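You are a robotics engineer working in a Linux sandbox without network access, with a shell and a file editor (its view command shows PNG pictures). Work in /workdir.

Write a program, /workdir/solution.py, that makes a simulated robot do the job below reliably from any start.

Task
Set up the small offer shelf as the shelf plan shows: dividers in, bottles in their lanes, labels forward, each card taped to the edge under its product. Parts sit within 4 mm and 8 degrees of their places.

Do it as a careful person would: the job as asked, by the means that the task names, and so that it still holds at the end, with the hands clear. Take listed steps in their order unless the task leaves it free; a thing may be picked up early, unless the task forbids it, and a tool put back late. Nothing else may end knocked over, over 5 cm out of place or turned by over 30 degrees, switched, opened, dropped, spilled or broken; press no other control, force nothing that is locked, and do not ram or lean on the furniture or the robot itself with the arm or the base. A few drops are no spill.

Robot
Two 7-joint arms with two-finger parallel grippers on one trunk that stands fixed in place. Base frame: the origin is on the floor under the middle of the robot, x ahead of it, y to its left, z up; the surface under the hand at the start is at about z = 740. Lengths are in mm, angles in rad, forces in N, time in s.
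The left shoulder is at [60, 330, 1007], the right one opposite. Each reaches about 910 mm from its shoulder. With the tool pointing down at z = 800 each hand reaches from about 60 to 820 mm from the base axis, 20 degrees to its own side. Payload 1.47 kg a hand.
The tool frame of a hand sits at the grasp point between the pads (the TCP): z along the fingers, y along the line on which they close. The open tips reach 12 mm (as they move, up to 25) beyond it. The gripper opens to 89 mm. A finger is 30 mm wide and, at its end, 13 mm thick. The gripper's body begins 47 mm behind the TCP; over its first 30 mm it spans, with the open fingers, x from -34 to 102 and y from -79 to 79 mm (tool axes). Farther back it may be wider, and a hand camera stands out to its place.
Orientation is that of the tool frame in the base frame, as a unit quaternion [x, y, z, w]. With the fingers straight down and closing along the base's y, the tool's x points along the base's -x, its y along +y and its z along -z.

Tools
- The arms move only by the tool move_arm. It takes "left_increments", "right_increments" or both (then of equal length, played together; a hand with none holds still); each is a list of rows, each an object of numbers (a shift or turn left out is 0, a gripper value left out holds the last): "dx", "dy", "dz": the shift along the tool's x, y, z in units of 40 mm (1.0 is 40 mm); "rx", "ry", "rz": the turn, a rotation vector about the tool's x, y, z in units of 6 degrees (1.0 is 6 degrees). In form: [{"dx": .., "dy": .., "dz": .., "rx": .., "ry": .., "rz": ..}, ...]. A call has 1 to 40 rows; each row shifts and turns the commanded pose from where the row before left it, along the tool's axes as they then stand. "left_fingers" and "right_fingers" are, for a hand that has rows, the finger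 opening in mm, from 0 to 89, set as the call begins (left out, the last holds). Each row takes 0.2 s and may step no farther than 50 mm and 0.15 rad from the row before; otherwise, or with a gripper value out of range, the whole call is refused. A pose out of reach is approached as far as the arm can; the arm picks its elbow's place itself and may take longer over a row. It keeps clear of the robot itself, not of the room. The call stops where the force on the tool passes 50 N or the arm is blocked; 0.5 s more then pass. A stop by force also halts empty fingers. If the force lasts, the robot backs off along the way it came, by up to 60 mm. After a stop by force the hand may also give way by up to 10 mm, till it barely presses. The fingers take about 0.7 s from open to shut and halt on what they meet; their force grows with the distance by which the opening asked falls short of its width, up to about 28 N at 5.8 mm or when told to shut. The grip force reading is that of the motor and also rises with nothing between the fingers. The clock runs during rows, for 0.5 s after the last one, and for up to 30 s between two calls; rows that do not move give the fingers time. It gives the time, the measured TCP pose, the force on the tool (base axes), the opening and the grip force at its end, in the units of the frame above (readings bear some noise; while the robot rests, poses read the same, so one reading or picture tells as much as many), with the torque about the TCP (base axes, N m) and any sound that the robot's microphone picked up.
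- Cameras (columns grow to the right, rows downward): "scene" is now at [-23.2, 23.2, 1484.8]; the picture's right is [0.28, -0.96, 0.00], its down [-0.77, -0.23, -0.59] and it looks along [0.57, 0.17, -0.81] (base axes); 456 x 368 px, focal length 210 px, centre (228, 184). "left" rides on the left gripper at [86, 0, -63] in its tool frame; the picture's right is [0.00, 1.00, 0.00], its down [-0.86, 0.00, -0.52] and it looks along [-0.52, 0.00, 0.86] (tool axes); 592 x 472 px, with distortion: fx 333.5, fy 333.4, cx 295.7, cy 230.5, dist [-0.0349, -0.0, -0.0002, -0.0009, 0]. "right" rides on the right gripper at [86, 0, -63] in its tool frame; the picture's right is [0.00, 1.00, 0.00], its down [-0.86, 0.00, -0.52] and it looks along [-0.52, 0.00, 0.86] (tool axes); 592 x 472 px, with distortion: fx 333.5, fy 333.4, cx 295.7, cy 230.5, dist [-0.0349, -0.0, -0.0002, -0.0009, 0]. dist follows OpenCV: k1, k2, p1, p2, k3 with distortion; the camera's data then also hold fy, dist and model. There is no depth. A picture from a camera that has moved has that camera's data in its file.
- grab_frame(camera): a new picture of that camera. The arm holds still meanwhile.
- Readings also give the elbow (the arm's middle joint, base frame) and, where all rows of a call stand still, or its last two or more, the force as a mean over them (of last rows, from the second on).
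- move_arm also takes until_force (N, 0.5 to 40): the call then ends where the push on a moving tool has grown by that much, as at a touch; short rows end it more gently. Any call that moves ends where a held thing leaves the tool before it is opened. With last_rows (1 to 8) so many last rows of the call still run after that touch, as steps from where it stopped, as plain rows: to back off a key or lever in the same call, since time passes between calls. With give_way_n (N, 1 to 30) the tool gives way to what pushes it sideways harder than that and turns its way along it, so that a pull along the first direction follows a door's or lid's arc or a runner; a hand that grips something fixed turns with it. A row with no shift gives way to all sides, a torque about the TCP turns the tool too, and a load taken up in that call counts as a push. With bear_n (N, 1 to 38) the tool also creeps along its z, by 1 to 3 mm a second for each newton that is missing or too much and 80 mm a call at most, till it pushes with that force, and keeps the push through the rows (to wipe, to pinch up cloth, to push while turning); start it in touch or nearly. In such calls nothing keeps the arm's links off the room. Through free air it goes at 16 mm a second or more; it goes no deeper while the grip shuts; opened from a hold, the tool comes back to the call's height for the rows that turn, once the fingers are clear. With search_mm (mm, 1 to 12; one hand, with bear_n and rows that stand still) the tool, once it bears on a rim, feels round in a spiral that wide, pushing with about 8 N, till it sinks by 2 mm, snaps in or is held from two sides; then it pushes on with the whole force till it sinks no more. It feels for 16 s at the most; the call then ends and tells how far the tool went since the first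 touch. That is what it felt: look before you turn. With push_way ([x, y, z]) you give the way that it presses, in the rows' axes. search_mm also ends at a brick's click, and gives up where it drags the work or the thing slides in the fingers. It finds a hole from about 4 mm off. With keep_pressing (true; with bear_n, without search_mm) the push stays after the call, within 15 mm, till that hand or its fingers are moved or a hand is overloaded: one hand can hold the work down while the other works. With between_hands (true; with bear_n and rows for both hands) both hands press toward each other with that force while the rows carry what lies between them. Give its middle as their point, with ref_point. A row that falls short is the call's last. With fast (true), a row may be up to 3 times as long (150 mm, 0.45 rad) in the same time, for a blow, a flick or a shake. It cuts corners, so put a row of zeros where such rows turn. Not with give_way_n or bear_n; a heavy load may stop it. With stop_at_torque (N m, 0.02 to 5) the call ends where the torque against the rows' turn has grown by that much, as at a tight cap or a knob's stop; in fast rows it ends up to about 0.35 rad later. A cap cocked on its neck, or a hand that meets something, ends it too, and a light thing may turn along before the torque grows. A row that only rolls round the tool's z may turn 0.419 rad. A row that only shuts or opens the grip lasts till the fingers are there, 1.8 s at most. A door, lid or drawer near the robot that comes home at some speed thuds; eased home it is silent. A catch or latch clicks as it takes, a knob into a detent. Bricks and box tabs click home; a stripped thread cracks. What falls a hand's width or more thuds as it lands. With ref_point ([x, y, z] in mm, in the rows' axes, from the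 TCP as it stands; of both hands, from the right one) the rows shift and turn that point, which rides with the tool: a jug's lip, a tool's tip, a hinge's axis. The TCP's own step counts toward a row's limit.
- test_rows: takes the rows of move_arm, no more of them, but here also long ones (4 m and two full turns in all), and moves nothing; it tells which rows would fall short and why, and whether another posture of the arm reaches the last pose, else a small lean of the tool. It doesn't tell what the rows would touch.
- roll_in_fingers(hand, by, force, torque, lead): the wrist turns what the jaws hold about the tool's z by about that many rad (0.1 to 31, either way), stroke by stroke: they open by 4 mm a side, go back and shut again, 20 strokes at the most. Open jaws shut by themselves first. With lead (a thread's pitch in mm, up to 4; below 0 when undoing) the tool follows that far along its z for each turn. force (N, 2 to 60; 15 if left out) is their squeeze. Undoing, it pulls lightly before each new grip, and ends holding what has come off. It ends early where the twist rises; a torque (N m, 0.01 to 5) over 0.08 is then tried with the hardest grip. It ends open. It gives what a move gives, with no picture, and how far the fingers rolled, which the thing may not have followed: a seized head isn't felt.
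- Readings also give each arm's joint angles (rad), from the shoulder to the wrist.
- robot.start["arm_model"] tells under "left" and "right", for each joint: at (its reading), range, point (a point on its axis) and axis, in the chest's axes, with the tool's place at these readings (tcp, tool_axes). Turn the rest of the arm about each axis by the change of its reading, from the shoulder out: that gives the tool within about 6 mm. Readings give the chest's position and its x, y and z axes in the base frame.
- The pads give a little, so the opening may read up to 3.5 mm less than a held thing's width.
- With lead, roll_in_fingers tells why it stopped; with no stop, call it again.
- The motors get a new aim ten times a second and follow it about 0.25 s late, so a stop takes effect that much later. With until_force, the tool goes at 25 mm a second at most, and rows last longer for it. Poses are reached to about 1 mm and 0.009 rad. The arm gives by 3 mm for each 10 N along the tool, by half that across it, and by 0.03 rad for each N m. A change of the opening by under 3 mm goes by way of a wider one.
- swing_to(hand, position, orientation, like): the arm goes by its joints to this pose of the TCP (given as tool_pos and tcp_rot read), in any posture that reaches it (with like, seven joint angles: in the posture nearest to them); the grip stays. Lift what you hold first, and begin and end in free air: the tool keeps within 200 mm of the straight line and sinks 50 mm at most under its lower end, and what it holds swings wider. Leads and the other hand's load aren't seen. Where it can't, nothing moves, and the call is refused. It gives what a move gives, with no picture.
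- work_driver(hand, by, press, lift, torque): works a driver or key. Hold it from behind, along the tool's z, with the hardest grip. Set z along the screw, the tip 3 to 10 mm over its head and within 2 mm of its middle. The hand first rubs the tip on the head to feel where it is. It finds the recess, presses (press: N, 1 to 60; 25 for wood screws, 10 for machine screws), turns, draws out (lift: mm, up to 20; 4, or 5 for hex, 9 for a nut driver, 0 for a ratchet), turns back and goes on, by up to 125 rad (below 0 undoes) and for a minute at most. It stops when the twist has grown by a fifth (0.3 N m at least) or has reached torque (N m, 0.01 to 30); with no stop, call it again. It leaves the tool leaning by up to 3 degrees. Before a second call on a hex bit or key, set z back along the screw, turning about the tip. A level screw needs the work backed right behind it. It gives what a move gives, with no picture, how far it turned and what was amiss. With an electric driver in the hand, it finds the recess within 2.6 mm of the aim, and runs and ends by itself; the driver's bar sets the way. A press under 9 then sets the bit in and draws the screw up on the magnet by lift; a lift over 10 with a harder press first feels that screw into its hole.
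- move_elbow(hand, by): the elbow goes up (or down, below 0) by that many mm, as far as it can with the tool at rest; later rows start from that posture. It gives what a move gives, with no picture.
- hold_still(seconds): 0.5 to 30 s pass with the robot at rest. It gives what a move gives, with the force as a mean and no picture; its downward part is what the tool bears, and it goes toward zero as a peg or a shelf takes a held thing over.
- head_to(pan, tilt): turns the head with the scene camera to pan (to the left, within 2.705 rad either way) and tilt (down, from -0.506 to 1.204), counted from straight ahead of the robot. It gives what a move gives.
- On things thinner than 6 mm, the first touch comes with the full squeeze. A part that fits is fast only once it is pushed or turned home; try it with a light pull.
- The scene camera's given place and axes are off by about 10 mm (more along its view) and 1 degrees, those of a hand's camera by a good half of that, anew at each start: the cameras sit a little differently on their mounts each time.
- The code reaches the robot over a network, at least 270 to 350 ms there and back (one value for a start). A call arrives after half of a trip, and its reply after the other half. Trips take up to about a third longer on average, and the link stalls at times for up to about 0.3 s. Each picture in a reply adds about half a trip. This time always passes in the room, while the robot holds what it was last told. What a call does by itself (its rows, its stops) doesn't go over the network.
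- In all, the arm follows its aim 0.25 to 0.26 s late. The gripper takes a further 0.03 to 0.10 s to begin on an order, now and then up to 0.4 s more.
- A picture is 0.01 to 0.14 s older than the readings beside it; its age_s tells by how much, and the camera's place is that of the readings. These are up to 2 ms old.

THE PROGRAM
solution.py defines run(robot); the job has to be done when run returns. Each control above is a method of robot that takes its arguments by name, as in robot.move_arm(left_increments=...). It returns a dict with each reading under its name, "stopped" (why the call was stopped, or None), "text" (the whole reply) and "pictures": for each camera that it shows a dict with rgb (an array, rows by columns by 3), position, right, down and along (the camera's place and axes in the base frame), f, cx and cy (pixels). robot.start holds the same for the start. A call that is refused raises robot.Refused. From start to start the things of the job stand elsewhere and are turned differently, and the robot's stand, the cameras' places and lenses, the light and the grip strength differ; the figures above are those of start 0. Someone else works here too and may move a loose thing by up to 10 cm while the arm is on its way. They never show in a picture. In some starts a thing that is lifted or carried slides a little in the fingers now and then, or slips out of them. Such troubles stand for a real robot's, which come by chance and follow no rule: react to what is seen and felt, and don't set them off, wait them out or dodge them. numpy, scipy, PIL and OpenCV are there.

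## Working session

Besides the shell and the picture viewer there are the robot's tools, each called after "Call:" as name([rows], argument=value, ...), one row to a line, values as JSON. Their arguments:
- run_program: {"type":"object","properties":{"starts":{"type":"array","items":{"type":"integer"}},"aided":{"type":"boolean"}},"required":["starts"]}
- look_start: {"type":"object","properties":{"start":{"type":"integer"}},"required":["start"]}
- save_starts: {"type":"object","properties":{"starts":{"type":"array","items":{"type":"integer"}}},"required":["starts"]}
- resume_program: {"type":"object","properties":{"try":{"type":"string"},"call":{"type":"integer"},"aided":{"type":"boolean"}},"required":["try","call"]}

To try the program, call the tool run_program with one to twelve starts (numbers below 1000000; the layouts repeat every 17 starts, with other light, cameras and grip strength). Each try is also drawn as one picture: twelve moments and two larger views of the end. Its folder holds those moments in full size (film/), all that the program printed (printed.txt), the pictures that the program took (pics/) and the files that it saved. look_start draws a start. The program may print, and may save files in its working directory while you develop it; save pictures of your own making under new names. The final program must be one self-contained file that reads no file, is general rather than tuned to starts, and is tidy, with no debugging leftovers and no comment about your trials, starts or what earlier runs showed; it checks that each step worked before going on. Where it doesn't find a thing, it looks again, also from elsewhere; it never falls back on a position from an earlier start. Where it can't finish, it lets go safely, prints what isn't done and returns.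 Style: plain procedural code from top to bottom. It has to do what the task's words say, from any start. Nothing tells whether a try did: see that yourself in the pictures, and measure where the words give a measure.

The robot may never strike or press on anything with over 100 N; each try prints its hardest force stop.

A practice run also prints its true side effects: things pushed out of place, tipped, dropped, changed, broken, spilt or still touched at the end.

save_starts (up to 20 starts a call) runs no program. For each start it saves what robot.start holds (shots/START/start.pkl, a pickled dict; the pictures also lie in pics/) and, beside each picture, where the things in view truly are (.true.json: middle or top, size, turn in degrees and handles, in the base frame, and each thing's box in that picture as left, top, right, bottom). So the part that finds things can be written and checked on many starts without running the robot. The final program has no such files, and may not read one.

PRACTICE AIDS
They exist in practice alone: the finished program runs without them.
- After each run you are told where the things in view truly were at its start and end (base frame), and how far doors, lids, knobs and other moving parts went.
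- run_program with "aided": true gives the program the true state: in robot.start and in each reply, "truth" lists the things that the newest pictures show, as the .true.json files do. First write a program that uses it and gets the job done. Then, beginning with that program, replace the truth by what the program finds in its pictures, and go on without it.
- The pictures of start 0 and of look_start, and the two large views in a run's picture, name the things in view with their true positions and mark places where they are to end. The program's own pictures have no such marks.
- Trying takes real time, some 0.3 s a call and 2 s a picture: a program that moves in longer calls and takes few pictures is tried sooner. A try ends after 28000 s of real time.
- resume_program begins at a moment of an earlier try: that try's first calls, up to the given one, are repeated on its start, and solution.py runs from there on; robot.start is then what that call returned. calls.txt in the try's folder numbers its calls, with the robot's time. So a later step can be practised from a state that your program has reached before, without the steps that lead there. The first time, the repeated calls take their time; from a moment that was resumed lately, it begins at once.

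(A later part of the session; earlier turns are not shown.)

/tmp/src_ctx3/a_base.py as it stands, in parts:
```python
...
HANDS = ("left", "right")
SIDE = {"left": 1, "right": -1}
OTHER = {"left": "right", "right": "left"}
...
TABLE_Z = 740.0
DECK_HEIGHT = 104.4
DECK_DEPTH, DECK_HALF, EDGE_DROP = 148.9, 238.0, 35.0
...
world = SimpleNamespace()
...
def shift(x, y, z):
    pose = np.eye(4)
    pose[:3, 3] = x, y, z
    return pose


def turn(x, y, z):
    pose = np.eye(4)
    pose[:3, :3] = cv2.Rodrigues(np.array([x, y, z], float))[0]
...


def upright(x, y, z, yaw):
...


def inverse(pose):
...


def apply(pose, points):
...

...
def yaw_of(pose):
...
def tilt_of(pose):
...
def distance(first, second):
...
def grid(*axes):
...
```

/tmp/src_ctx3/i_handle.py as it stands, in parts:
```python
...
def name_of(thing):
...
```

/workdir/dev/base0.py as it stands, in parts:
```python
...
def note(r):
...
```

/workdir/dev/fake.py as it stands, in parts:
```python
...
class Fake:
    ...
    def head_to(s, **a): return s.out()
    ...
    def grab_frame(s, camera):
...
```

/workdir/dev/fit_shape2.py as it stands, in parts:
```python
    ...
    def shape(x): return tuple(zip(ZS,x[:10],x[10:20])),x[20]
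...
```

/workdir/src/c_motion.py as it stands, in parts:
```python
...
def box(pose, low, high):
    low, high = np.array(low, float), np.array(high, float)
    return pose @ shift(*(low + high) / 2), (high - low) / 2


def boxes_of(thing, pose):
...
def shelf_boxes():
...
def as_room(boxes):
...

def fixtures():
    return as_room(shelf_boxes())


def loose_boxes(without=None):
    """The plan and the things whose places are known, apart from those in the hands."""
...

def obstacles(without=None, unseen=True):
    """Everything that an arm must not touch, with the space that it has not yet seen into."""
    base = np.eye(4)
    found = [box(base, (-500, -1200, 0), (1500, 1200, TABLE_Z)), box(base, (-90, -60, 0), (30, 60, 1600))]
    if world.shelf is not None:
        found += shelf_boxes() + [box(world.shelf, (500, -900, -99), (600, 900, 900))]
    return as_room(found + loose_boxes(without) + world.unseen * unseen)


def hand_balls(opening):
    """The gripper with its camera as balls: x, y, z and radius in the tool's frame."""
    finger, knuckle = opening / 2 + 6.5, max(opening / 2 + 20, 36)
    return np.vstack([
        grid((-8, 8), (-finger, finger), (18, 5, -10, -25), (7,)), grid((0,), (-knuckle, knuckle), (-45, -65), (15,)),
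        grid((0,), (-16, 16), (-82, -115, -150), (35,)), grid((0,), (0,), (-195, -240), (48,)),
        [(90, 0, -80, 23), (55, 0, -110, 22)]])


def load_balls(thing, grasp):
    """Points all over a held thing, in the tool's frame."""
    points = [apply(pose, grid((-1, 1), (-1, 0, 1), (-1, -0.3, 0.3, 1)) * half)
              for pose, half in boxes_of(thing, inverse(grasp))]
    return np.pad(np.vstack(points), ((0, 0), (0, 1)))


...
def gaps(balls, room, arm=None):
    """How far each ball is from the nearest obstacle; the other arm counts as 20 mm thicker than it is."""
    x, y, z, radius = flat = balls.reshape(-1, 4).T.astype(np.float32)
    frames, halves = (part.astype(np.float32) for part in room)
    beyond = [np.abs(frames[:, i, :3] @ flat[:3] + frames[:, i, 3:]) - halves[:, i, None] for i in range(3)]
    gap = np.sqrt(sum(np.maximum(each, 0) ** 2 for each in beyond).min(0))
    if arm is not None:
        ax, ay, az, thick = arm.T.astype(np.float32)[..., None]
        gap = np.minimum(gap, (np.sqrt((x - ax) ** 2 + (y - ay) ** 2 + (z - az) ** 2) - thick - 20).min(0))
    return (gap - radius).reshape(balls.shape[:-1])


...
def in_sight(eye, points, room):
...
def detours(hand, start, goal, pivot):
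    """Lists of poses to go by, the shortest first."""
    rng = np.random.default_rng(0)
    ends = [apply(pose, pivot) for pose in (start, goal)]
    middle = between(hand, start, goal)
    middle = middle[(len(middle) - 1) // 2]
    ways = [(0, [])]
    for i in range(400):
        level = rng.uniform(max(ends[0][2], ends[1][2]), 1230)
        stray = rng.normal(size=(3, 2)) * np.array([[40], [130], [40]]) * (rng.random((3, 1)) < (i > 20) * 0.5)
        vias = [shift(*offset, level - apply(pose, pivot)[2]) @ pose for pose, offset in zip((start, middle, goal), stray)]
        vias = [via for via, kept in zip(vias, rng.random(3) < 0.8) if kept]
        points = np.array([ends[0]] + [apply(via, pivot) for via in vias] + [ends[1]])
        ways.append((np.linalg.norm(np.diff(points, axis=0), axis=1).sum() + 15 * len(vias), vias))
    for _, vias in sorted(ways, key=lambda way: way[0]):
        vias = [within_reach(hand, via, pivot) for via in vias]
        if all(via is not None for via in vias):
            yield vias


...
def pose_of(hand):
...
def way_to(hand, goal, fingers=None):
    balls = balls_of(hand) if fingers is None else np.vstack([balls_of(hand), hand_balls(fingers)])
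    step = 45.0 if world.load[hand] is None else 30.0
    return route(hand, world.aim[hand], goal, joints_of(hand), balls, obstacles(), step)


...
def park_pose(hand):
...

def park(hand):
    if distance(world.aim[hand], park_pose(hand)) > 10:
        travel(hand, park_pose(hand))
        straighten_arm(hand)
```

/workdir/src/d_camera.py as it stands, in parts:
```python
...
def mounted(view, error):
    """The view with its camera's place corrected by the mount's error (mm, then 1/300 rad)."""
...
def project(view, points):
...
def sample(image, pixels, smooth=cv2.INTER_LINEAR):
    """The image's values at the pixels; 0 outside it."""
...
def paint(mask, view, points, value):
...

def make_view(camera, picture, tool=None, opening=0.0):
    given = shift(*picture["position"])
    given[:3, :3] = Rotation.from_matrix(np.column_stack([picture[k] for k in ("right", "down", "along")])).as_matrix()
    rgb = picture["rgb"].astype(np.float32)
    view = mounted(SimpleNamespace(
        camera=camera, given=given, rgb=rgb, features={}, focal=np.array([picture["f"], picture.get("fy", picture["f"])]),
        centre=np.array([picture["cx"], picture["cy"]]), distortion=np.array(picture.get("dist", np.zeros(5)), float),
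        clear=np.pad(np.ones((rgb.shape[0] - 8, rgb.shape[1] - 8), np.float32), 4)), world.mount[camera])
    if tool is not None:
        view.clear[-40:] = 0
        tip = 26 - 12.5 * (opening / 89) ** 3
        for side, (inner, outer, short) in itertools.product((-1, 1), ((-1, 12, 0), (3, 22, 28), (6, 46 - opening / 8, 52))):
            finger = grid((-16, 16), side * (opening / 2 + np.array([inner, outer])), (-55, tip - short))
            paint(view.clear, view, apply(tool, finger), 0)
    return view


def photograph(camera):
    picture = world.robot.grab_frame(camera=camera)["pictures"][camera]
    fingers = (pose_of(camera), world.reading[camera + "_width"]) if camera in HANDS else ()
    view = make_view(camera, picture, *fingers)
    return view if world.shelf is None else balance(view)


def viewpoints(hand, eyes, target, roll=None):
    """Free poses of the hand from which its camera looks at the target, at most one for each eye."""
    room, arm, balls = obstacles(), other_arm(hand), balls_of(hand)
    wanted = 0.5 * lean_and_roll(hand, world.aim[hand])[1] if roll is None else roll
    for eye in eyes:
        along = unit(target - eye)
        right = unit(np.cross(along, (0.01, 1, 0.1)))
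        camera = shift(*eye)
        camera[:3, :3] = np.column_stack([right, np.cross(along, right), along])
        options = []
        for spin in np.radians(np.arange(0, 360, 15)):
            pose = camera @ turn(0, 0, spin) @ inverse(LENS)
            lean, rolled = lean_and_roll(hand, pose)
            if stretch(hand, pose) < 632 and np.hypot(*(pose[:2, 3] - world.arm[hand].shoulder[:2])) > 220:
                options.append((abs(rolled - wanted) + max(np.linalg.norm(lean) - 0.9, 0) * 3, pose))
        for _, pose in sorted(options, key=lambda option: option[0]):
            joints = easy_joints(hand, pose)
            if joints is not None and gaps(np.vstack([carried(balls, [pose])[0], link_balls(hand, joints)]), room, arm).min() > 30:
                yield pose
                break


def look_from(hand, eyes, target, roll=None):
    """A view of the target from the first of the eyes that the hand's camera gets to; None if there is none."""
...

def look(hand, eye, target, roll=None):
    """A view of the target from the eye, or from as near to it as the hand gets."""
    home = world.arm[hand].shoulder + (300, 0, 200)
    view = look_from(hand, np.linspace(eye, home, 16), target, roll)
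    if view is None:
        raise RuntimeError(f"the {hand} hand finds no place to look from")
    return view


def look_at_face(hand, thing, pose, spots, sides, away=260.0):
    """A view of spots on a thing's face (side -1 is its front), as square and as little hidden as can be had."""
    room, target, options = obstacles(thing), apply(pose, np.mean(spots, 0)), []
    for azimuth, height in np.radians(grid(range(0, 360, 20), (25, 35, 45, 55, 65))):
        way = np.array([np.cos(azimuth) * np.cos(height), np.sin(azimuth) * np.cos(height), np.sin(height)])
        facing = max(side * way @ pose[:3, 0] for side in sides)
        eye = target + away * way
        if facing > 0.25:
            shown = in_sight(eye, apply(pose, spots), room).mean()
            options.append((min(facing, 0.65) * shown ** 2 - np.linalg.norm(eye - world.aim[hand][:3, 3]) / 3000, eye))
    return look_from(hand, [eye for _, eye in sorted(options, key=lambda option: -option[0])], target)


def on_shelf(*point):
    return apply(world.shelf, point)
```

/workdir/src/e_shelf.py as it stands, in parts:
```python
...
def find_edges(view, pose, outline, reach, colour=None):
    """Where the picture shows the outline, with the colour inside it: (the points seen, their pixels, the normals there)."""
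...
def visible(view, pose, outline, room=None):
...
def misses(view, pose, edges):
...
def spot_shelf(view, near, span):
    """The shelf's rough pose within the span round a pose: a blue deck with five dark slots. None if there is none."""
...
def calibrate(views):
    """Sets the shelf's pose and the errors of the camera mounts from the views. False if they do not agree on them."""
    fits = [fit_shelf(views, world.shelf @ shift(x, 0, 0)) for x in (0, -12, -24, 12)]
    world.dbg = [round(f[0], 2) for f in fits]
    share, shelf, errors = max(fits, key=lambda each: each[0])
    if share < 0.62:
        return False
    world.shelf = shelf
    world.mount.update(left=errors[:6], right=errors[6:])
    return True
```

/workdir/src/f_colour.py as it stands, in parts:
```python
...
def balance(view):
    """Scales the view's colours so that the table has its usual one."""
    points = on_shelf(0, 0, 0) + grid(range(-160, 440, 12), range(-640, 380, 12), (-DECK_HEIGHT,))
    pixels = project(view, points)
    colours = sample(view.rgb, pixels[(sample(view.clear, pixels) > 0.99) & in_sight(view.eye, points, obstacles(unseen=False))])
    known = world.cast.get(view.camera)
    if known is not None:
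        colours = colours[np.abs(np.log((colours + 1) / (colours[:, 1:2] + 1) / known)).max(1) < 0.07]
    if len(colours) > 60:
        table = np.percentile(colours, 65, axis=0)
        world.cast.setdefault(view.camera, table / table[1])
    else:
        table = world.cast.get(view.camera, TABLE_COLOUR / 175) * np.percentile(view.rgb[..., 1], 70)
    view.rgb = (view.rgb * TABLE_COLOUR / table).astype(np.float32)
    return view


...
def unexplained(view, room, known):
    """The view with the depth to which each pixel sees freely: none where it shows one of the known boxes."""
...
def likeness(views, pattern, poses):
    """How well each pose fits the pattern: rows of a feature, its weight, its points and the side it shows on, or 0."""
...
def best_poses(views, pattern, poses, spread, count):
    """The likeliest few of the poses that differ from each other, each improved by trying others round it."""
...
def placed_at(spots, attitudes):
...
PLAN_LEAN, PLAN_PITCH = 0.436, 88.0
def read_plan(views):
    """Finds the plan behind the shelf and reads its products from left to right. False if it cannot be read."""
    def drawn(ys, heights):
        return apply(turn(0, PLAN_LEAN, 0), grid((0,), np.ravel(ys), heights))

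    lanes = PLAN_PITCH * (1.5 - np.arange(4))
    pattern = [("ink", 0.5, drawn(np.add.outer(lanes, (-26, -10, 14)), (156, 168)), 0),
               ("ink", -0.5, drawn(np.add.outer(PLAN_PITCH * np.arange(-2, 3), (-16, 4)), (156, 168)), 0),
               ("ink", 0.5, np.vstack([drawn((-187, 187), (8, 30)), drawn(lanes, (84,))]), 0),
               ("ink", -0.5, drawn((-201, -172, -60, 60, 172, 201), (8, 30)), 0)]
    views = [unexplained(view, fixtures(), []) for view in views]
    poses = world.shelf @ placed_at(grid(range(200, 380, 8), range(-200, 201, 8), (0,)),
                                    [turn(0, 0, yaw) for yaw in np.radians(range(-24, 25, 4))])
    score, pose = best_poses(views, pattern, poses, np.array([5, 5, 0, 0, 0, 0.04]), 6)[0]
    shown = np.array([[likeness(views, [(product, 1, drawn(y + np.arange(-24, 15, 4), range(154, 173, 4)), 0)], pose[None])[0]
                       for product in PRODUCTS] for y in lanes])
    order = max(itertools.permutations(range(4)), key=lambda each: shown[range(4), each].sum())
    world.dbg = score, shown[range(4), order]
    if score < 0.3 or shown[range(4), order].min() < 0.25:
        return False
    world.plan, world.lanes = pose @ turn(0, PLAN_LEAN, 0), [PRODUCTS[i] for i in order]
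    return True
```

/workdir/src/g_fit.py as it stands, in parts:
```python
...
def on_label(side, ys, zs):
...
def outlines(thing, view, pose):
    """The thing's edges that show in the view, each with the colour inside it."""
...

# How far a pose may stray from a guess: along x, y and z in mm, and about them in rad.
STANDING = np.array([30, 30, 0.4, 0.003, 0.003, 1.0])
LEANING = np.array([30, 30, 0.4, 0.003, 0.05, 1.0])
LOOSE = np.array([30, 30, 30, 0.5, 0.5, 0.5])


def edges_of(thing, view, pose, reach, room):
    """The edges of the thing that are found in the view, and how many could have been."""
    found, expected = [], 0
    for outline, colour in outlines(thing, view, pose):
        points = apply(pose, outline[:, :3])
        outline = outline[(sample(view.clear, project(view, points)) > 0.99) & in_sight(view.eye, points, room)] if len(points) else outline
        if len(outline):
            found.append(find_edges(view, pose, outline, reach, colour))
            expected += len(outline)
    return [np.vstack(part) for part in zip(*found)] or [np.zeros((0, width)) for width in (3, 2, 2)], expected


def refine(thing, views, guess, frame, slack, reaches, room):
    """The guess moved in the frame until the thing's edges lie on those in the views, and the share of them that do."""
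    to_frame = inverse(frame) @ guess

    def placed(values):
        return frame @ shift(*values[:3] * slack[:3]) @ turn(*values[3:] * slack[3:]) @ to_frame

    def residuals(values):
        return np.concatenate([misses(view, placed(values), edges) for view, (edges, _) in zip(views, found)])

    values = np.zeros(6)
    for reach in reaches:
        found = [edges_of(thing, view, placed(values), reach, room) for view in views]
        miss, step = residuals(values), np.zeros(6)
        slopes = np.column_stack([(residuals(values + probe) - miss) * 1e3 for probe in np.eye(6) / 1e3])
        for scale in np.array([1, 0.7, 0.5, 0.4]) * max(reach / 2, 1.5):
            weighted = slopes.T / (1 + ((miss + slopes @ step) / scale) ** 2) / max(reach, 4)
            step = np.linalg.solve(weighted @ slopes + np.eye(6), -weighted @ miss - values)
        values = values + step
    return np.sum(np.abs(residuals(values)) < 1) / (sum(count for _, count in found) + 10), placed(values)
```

```bash
cd /workdir && python3 - <<'E'
s=open('src/e_shelf.py').read()
s=s.replace("if share < 0.62:","if share < 0.58:")
open('src/e_shelf.py','w').write(s)

s=open('src/c_motion.py').read()
s=s.replace('''    return as_room(found + loose_boxes(without) + world.unseen * unseen)
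''','''    return as_room(found + world.stands + loose_boxes(without) + world.unseen * unseen)


def screens(camera, without=None):
    """Everything that can hide a thing from the camera, the other hand included."""
    hand = OTHER[camera]
    tool, half = pose_of(hand), world.reading[hand + "_width"] / 2
    parts = [box(tool, (-16, side * half, -30), (16, side * (half + 14), 26)) for side in (-1, 1)]
    parts += [box(tool, (-18, -half - 42, -50), (18, half + 42, -25)), box(tool, (-38, -52, -250), (38, 52, -47)),
              box(tool, (30, -25, -130), (112, 25, -50))]
    return tuple(np.concatenate(pair) for pair in zip(obstacles(without, unseen=False), as_room(parts)))
''')
s=s.replace("return pose @ shift(*(low + high) / 2), (high - low) / 2","return pose @ shift(*(low + high) / 2), np.abs(high - low) / 2")
s=s.replace("for pose, half in boxes_of(thing, inverse(grasp))]","for pose, half in boxes_of(thing, inverse(grasp.pose))]")
s=s.replace("level = rng.uniform(max(ends[0][2], ends[1][2]), 1230)","level = np.interp(rng.random(), (0, 1), (max(ends[0][2], ends[1][2]), 1230))")
s=s.replace("step = 45.0 if world.load[hand] is None else 30.0","step = 45.0 if world.load[hand] is None else 20.0")
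s=s.replace("the other arm counts as 20 mm thicker than it is","the other arm counts as 30 mm thicker than it is").replace("- thick - 20)","- thick - 30)")
open('src/c_motion.py','w').write(s)

s=open('src/d_camera.py').read()
s=s.replace("    return view if world.shelf is None else balance(view)\n","""    if camera in HANDS:
        view.tool, view.other = pose_of(camera), hand_boxes(OTHER[camera])
    return view if world.shelf is None else balance(view)
""")
open('src/d_camera.py','w').write(s)
E
python3 - <<'E'
s=open('/workdir/src/c_motion.py').read()
a=s.index('def screens('); b=s.index('def hand_balls')
s=s[:a]+'''def hand_boxes(hand):
    tool, half = pose_of(hand), world.reading[hand + "_width"] / 2
    return [box(tool, (-16, side * half, -30), (16, side * (half + 14), 26)) for side in (-1, 1)] + [
        box(tool, (-18, -half - 42, -50), (18, half + 42, -25)), box(tool, (-38, -52, -250), (38, 52, -47)),
        box(tool, (30, -25, -130), (112, 25, -50))]


def screens(without, more):
    """What can hide a thing from a camera, with some more boxes."""
    return as_room(scenery(without) + more)


'''+s[b:]
a=s.index('def obstacles('); b=s.index('def hand_boxes')
s=s[:a]+'''def scenery(without=None):
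    """The table, the robot's neck, the shelf, the wall behind it and all that is known to stand about."""
    base = np.eye(4)
    found = [box(base, (-500, -1200, 0), (1500, 1200, TABLE_Z)), box(base, (-90, -60, 0), (30, 60, 1600))]
    if world.shelf is not None:
        found += shelf_boxes() + [box(world.shelf, (500, -900, -99), (600, 900, 900))]
    return found + world.stands + loose_boxes(without)


def obstacles(without=None):
    """Everything that an arm must not touch, with the space that it has not yet seen into."""
    return as_room(scenery(without) + world.unseen)


'''+s[b:]
s=s.replace('''def screens(without, more):
    """What can hide a thing from a camera, with some more boxes."""
    return as_room(scenery(without) + more)


''','')
s=s.replace('''def fixtures():
    return as_room(shelf_boxes())


''','')
open('/workdir/src/c_motion.py','w').write(s)

s=open('/workdir/src/d_camera.py').read()
a=s.index('def make_view'); b=s.index('def viewpoints')
s=s[:a]+'''def make_view(camera, picture):
    """A picture with its camera, a mask without the hand's own fingers, and the other hand's boxes."""
    given = shift(*picture["position"])
    given[:3, :3] = Rotation.from_matrix(np.column_stack([picture[k] for k in ("right", "down", "along")])).as_matrix()
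    rgb = picture["rgb"].astype(np.float32)
    view = mounted(SimpleNamespace(
        camera=camera, given=given, rgb=rgb, features={}, focal=np.array([picture["f"], picture.get("fy", picture["f"])]),
        centre=np.array([picture["cx"], picture["cy"]]), distortion=np.array(picture.get("dist", np.zeros(5)), float),
        clear=np.pad(np.ones((rgb.shape[0] - 8, rgb.shape[1] - 8), np.float32), 4), hand=[]), world.mount[camera])
    if camera in HANDS:
        view.hand, opening = hand_boxes(OTHER[camera]), world.reading[camera + "_width"]
        view.clear[-40:] = 0
        tip = 26 - 12.5 * (opening / 89) ** 3
        for side, (inner, outer, short) in itertools.product((-1, 1), ((-1, 12, 0), (3, 22, 28), (6, 46 - opening / 8, 52))):
            finger = grid((-16, 16), side * (opening / 2 + np.array([inner, outer])), (-55, tip - short))
            paint(view.clear, view, apply(pose_of(camera), finger), 0)
    return view


def photograph(camera):
    view = make_view(camera, world.robot.grab_frame(camera=camera)["pictures"][camera])
    return view if world.shelf is None else balance(view)


def screens(view, thing=None):
    """What can hide the thing in the view."""
    return as_room(scenery(thing) + view.hand)


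'''+s[b:]
a=s.index('def look(hand'); b=s.index('def on_shelf')
s=s[:a]+'''def look(hand, eye, target, roll=None):
    """A view of the target from the eye, or from as near to it as the hand gets; None if it gets nowhere."""
    return look_from(hand, np.linspace(eye, world.arm[hand].shoulder + (300, 0, 200), 16), target, roll)


def look_at_face(hand, thing, pose, away, shunned=()):
    """A view of a thing's face (a card's front), as square and as little hidden as can be had, from a new side."""
    spots = apply(pose, {"bottle": grid((0,), (-15, 15), (25, 50, 75)), "divider": grid((0,), (-50, 50), (-5, -35)),
                         "card": grid((0,), (-40, 0, 40), (-5, -40))}[thing.kind])
    room, target, options = as_room(scenery(thing) + hand_boxes(OTHER[hand])), spots.mean(0), []
    for azimuth, height in np.radians(grid(range(0, 360, 20), (25, 35, 45, 55, 65, 80))):
        way = np.array([np.cos(azimuth) * np.cos(height), np.sin(azimuth) * np.cos(height), np.sin(height)])
        facing = -way @ pose[:3, 0] if thing.kind == "card" else abs(way @ pose[:3, 0])
        eye = target + away * way
        if facing > 0.25 and all(np.linalg.norm(eye - view.eye) > 100 for view in shunned):
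            shown = in_sight(eye, spots, room).mean()
            options.append((min(facing, 0.65) * shown ** 2 - np.linalg.norm(eye - world.aim[hand][:3, 3]) / 3000, eye))
    return look_from(hand, [eye for _, eye in sorted(options, key=lambda option: -option[0])], target)


'''+s[b:]
open('/workdir/src/d_camera.py','w').write(s)

s=open('/workdir/src/f_colour.py').read()
s=s.replace("in_sight(view.eye, points, obstacles(unseen=False))])","in_sight(view.eye, points, screens(view))])")
s=s.replace("unexplained(view, fixtures(), [])","unexplained(view, as_room(shelf_boxes()), [])")
s=s.replace("    world.dbg = score, shown[range(4), order]\n","")
open('/workdir/src/f_colour.py','w').write(s)

s=open('/workdir/src/g_fit.py').read()
a=s.index('# How far a pose may stray')
s=s[:a]+'''# How far a pose may stray from a guess: along x, y and z in mm, and about them in rad.
STANDING = np.array([30, 30, 0.4, 0.003, 0.003, 1.0])
LEANING = np.array([30, 30, 0.4, 0.003, 0.05, 1.0])
LOOSE = np.array([30, 30, 30, 0.5, 0.5, 0.5])


def edges_of(thing, view, pose, reach, room):
    """The edges of the thing that are found in the view, and how many could have been."""
    found, expected = [], 0
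    for outline, colour in outlines(thing, view, pose):
        outline = visible(view, pose, outline, room) if len(outline) else outline
        if len(outline):
            found.append(find_edges(view, pose, outline, reach, colour))
            expected += len(outline)
    return [np.vstack(part) for part in zip(*found)] or [np.zeros((0, width)) for width in (3, 2, 2)], expected


def refine(thing, views, guess, slack, frame=None, reaches=(10, 6, 4, 3, 2, 2)):
    """Moves the guess, in the frame or its own, until the thing's edges lie on those in the views.

    Gives the pose, the share of all edges that agree with it, and for each view how many do and how many could.
    """
    frame = guess if frame is None else frame
    to_frame, rooms = inverse(frame) @ guess, [screens(view, thing) for view in views]

    def placed(values):
        return frame @ shift(*values[:3] * slack[:3]) @ turn(*values[3:] * slack[3:]) @ to_frame

    def residuals(values):
        pose = placed(values)
        return [misses(view, pose, edges) for view, (edges, _) in zip(views, found)]

    values = np.zeros(6)
    for reach in reaches:
        found = [edges_of(thing, view, placed(values), reach, room) for view, room in zip(views, rooms)]
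        miss, step = np.concatenate(residuals(values)), np.zeros(6)
        slopes = np.column_stack([(np.concatenate(residuals(values + probe)) - miss) * 1e3 for probe in np.eye(6) / 1e3])
        for scale in np.array([1, 0.7, 0.5, 0.4]) * max(reach / 2, 1.5):
            weighted = slopes.T / (1 + ((miss + slopes @ step) / scale) ** 2) / max(reach, 4)
            step = np.linalg.solve(weighted @ slopes + np.eye(6), -weighted @ miss - values)
        values = values + step
    agree = np.array([np.sum(np.abs(miss) < 1) for miss in residuals(values)])
    expected = np.array([count for _, count in found])
    return SimpleNamespace(pose=placed(values), share=agree.sum() / (expected.sum() + 10), agree=agree, expected=expected)


def best_fit(thing, views, guesses, slack, frame=None):
    return max((refine(thing, views, guess, slack, frame) for guess in guesses), key=lambda fit: fit.share)
'''
open('/workdir/src/g_fit.py','w').write(s)
E
cat > src/g_hunt.py <<'E'


# ---------------------------------------------------------------- finding things

MIDDLE = {"bottle": (0, 0, 76), "divider": (0, 0, -27.5), "card": (0, 0, -32)}
# The heights of a thing's frame above the table, and above the deck, at which it can stand.
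LEVELS = {"bottle": ((0,), (0,)), "divider": ((63, 55), (43, 55)), "card": ((70,), (70,))}


def middle_of(thing):
    return apply(thing.pose, MIDDLE[thing.kind])


def over_deck(points):
    x, y, _ = apply(inverse(world.shelf), points).T
    return (x > 0) & (x < DECK_DEPTH) & (np.abs(y) < DECK_HALF)


def ground_under(points):
    return np.where(over_deck(points), world.shelf[2, 3], TABLE_Z)


def stands(pose):
    return tilt_of(pose) < 0.12


def slack_of(thing, pose):
    return LOOSE if not stands(pose) else STANDING if thing.kind == "bottle" else LEANING


def pattern_of(thing, standing):
    """The colours on a thing and round it; a search begins from the middle of the first row."""
    if thing.kind == "bottle":
        return [(thing.product, 0.3, grid((0,), (-19, 0, 19), (92, 104)), 0),
                (thing.product, 0.3, grid((0,), (-24, 24), (8, 35, 62)), 0),
                (thing.product + " cap", 0.4, grid((-6, 6), (-6, 6), (138, 149)), 0)]
    if thing.kind == "card":
        ys = np.linspace(-42, 42, 7)
        return [("header", 0.3, grid((0,), ys, (-3, -12.5)), -1), (thing.product, 0.45, grid((0,), ys, (-17.5, -30)), -1),
                ("yellow", 0.25, np.vstack([grid((0,), ys, (-33.7,)), grid((0,), (-43.5, 0, 43.5), (-39, -45))]), -1)]
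    if standing:
        return [("white line", 1.0, grid((0,), range(-48, 49, 8), (-1,)), 0),
                ("white line", -0.5, np.vstack([grid((0,), (-70, -62, 62, 70), (-1,)), grid((-9, 9), (-30, 0, 30), (2,))]), 0)]
    return [("white patch", 1.0, grid((0,), (-50, -25, 0, 25, 50), (-6, -27.5, -49)), 0),
            ("white patch", -0.8, np.vstack([grid((0,), (-64, 64), (-8, -27, -47)), grid((0,), (-40, 0, 40), (9, -64))]), 0)]


def look_alikes(thing, pose, standing):
    """The pose, and those that the thing's colours do not tell from it."""
    if thing.kind == "bottle":
        return [pose @ turn(0, 0, spin) for spin in (0, 0.8, 1.6, -0.8)]
    return [pose] if standing or thing.kind == "card" else [pose, pose @ shift(0, 0, -55) @ turn(np.pi, 0, 0)]


def set_level(thing, pose):
    """The pose set exactly upright at a height where the thing stands, if it is nearly so; else None."""
    point = pose[:3, 3]
    for level in ground_under(point) + np.array(LEVELS[thing.kind][int(over_deck(point))]):
        if stands(pose) and abs(point[2] - level) < 3.5:
            return upright(*point[:2], level, yaw_of(pose))
    return None


def hunt(thing, views, standing):
    """Searches the views for the thing, standing as things do at the start or lying anyhow. Gives a fit or None."""
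    pattern, thin = pattern_of(thing, standing), standing and thing.kind != "bottle"
    spots = apply(world.shelf, grid(range(-330, 480, 4 if thin else 8), range(-760, 560, 4 if thin else 8), (0,)))
    spots[:, 2] = ground_under(spots)
    core, yaws = pattern[0][2].mean(0), [turn(0, 0, yaw) for yaw in np.radians(range(0, 360, 10 if thin else 20))]
    if standing:
        spots[:, 2] += core[2] + np.where(over_deck(spots), *(levels[0] for levels in LEVELS[thing.kind][::-1]))
        attitudes, spread = np.array(yaws), np.array([2.5, 6, 0, 0, 0, 0.06] if thin else [4, 4, 0, 0, 0, 0.5])
    else:
        spots = np.vstack([spots + (0, 0, height) for height in ((20, 45, 70) if thing.kind == "bottle" else (3, 22, 42, 62))])
        tilts = [turn(0, tilt, 0) for tilt in (1.57, 1.9, 1.15, 0.7, 0.3)] + [turn(0, 1.57, 0) @ turn(0, 0, 0.5), turn(1.57, 0, 0)]
        attitudes, spread = np.array([yaw @ tilt for yaw in yaws for tilt in tilts]), np.array([5, 5, 5, 0.12, 0.12, 0.12])
    views = [unexplained(view, screens(view, thing), loose_boxes(thing)) for view in views]
    evidence = likeness(views, [(pattern[0][0], 1, [(0, 0, 0)], 0)], placed_at(spots, [np.eye(4)]))
    spots = spots[np.argsort(-evidence * np.random.default_rng(0).uniform(0.6, 1, len(spots)))[:200]]
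    fits = []
    for likely, pose in best_poses(views, pattern, placed_at(spots, attitudes @ shift(*-core)), spread, 4):
        if likely > 0.2 and (not fits or likely > 0.6 * fits[0].likely):
            seeing = [view for view in views if sample(view.clear, project(view, apply(pose, core))) > 0]
            seeing = sorted(seeing, key=lambda view: np.linalg.norm(view.eye - pose[:3, 3]))[:5] or views
            fit = best_fit(thing, seeing, look_alikes(thing, pose, standing), slack_of(thing, pose) if standing else LOOSE)
            fit.likely, fit.views = likeness(views, pattern, fit.pose[None])[0], seeing
            fits.append(fit)
    fit = max(fits, key=lambda each: each.share + each.likely, default=None)
    world.dbg = fit
    least = {"bottle": (0.45, 0.22), "divider": (0.55, 0.4), "card": (0.5, 0.35)}[thing.kind]
    return fit if fit and fit.share > least[0] and fit.likely > least[1] else None


def locate(thing, views, anyhow):
    """Sets the thing's pose from the views, if they show it."""
    fits = [hunt(thing, views, standing) for standing in (True, False)[:1 + anyhow]]
    fit = max(filter(None, fits), key=lambda each: each.share, default=None)
    if fit is None:
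        return
    level = set_level(thing, fit.pose)
    thing.pose = fit.pose if level is None else refine(thing, fit.views, level, slack_of(thing, level)).pose
    thing.views, thing.faced = fit.views[:2], False
    if level is not None and not over_deck(level[:3, 3]) and level[2, 3] > TABLE_Z + 60:
        half, height = ((25, 50), 22) if thing.kind == "divider" else ((15, 56), 16)
        world.stands.append(box(upright(*level[:2, 3], TABLE_Z, yaw_of(level)), (*half, 0), (-half[0], -half[1], height)))


def confirm(thing, views, slack=None):
    """Corrects the thing's pose by new views of it; raises where the last of them does not show it there."""
    spins = (0, 0.25, -0.25, 0.7, -0.7) if thing.kind == "bottle" and slack is None else (0,)
    fit = best_fit(thing, thing.views + views, [thing.pose @ turn(0, 0, spin) for spin in spins],
                   slack_of(thing, thing.pose) if slack is None else slack)
    note("confirm", thing, fit)
    if fit.agree[-1] < 0.45 * fit.expected[-1]:
        raise RuntimeError(f"the {name_of(thing)} is not where it was")
    thing.pose, thing.views = fit.pose, (thing.views + views)[-2:]


def read_label(thing, view):
    """Turns the bottle's frame so that its front is the side with the coloured label, if the view tells which that is."""
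    eye = apply(inverse(thing.pose), view.eye) - (0, 0, 60)
    side = 1 if eye[0] > 0 else -1
    spots = apply(thing.pose, on_label(side, range(-14, 15), range(51, 68)))
    pixels = project(view, spots)
    shown = (sample(view.clear, pixels) > 0.99) & in_sight(view.eye, spots, screens(view, thing))
    if abs(eye[0]) < 0.35 * np.linalg.norm(eye) or shown.mean() < 0.9:
        return
    colours = sample(cv2.GaussianBlur(view.rgb, (0, 0), 1.2), pixels[shown]) + 1
    colours /= colours.mean(1, keepdims=True)
    gaudy = np.ptp(colours, axis=1).mean() + 3 * np.linalg.norm(colours.std(0))
    if not 0.22 < gaudy < 0.38:
        thing.faced = True
        if (gaudy > 0.3) != (side < 0):
            thing.pose = thing.pose @ turn(0, 0, np.pi)


def hands_by_nearness(point):
    """Both hands, first the one that is nearer to the point or already at work."""
    return sorted(HANDS, key=lambda hand: np.linalg.norm(world.arm[hand].shoulder - point) + 80 * is_parked(hand))


def study(thing):
    """Looks closely at a thing's face before it is moved, and reads which way a bottle's label points."""
    seen = []
    for hand in hands_by_nearness(middle_of(thing)) * 2:
        park(OTHER[hand])
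        view = look_at_face(hand, thing, thing.pose, 260.0 if thing.kind == "bottle" else 220.0, seen)
        if view is not None:
            seen.append(view)
            confirm(thing, [view])
            if thing.kind == "bottle":
                read_label(thing, view)
            if thing.faced or thing.kind != "bottle":
                return


def look_round(x, y, eyes):
    """Views of a spot of the table, given in the shelf's frame, from eyes given relative to it."""
    views, target = [], on_shelf(x, y, -50)
    hand = hands_by_nearness(target)[0]
    park(OTHER[hand])
    for eye in eyes:
        views.append(look(hand, on_shelf(x + eye[0], y + eye[1], eye[2]), target))
    return [view for view in views if view is not None]


def review(views, slack=None):
    """Checks each thing that shows well in the views, and forgets the place of one that is not there."""
    for thing in world.things:
        if thing.pose is not None:
            fit = refine(thing, views, thing.pose, slack_of(thing, thing.pose) if slack is None else slack(thing), reaches=(5, 3, 2, 2))
            note("review", thing, fit)
            if fit.expected.sum() > 100 and fit.share < 0.3:
                lose(thing, middle_of(thing))
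            elif fit.expected.sum() > 100 and fit.share > 0.5 and slack is not None:
                thing.pose = fit.pose


def lose(thing, near):
    thing.pose, thing.near, thing.views, thing.faced, thing.pressed = None, near, [], False, False


def lost_things():
    return [thing for thing in world.things if thing.pose is None and thing.searches < 4]


def search():
    """Looks for the things whose places are unknown: first where they were last, then all over the table."""
    near = apply(inverse(world.shelf), lost_things()[0].near)[:2]
    spots = sorted([(-90, 300), (220, 300), (-130, 0), (210, 0), (-90, -330), (200, -330), (50, -620)],
                   key=lambda spot: np.linalg.norm(near - spot))
    world.unseen = [box(np.eye(4), (180, -900, 0), (1200, 900, TABLE_Z + 160))]
    if any(thing.kind == "bottle" for thing in lost_things()):
        world.unseen.append(box(world.shelf, (0, -DECK_HALF, 0), (DECK_DEPTH, DECK_HALF, 160)))
    views = []
    try:
        for x, y in [near] + spots:
            new = look_round(x, y, ((-170, 0, 230), (30, 110, 300), (30, -110, 300)))
            if new:
                review(new)
                views = (views + new)[-9:]
                for thing in lost_things():
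                    locate(thing, views, anyhow=True)
            if not lost_things():
                break
    finally:
        world.unseen = []
        for thing in lost_things():
            thing.searches += 2


def survey():
    """Finds the shelf, the cameras' errors, the plan and the things."""
    world.unseen = [box(np.eye(4), (180, -900, 0), (1200, 900, 910)), box(np.eye(4), (630, -500, 0), (1200, 500, 1100))]
    for pan, offset in ((0.0, 0), (0.3, 30), (-0.3, -30)):
        for hand in HANDS:
            park(hand)
        world.shelf = None
        world.reading = world.robot.head_to(pan=pan, tilt=0.92)
        world.shelf = spot_shelf(photograph("scene"), shift(520, 0, TABLE_Z + DECK_HEIGHT), (270, 24))
        if world.shelf is None:
            continue
        world.unseen[1] = box(world.shelf @ shift(230, 0, 0) @ turn(0, PLAN_LEAN, 0), (-3, -400, -34), (60, 400, 270))
        views = []
        for hand, side in SIDE.items():
            park(OTHER[hand])
            for eye, target, roll in (((50, 80, 340), (70, 60, 0), 0), ((50, 130, 230), (75, 110, 0), -side * 1.7),
                                      ((50, 130, 230), (75, 110, 0), side * 1.7), ((-70, 90, 300), (210, 20, 30), None)):
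                view = look(hand, on_shelf(eye[0] + offset, side * eye[1], eye[2]), on_shelf(target[0], side * target[1], target[2]), roll)
                if view is not None and not views:
                    closer = spot_shelf(view, world.shelf, (75, 4))
                    world.shelf = world.shelf if closer is None else closer
                views += [view] * (view is not None)
        if len(views) > 5 and calibrate(views):
            views = [mounted(view, world.mount[view.camera]) for view in views]
            if read_plan(views):
                break
    else:
        raise RuntimeError("the shelf or its plan is not found")
    world.unseen = world.unseen[:1]
    rack = look_round(50, -350, ((-90, 0, 270), (70, 20, 290)))
    views += rack + look_round(-40, 330, ((-80, 0, 330),)) + look_round(220, 330, ((-50, 0, 340),))
    for thing in world.things:
        if thing.kind == "bottle":
            locate(thing, views, anyhow=False)
    if all(thing.pose is not None for thing in world.things if thing.kind == "bottle"):
        world.unseen = [box(np.eye(4), (180, -900, 0), (1200, 900, TABLE_Z + 75))]
    front = look_round(-120, 150, ((-190, -20, 130),)) + look_round(-120, 0, ((-190, 0, 130),)) + look_round(-120, -150, ((-190, 20, 130),))
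    for kind, among in (("card", front), ("divider", rack + views[4:8])):
        for thing in world.things:
            if thing.kind == kind and among:
                locate(thing, among, anyhow=False)
    world.unseen = []
E
cat > /tmp/p.py <<'E'
s=open('/workdir/src/c_motion.py').read()
s=s.replace('''def park(hand):
    if distance(world.aim[hand], park_pose(hand)) > 10:''','''def is_parked(hand):
    return distance(world.aim[hand], park_pose(hand)) < 10


def park(hand):
    if not is_parked(hand):''')
open('/workdir/src/c_motion.py','w').write(s)
E
python3 /tmp/p.py
```

```text
(no output)
```

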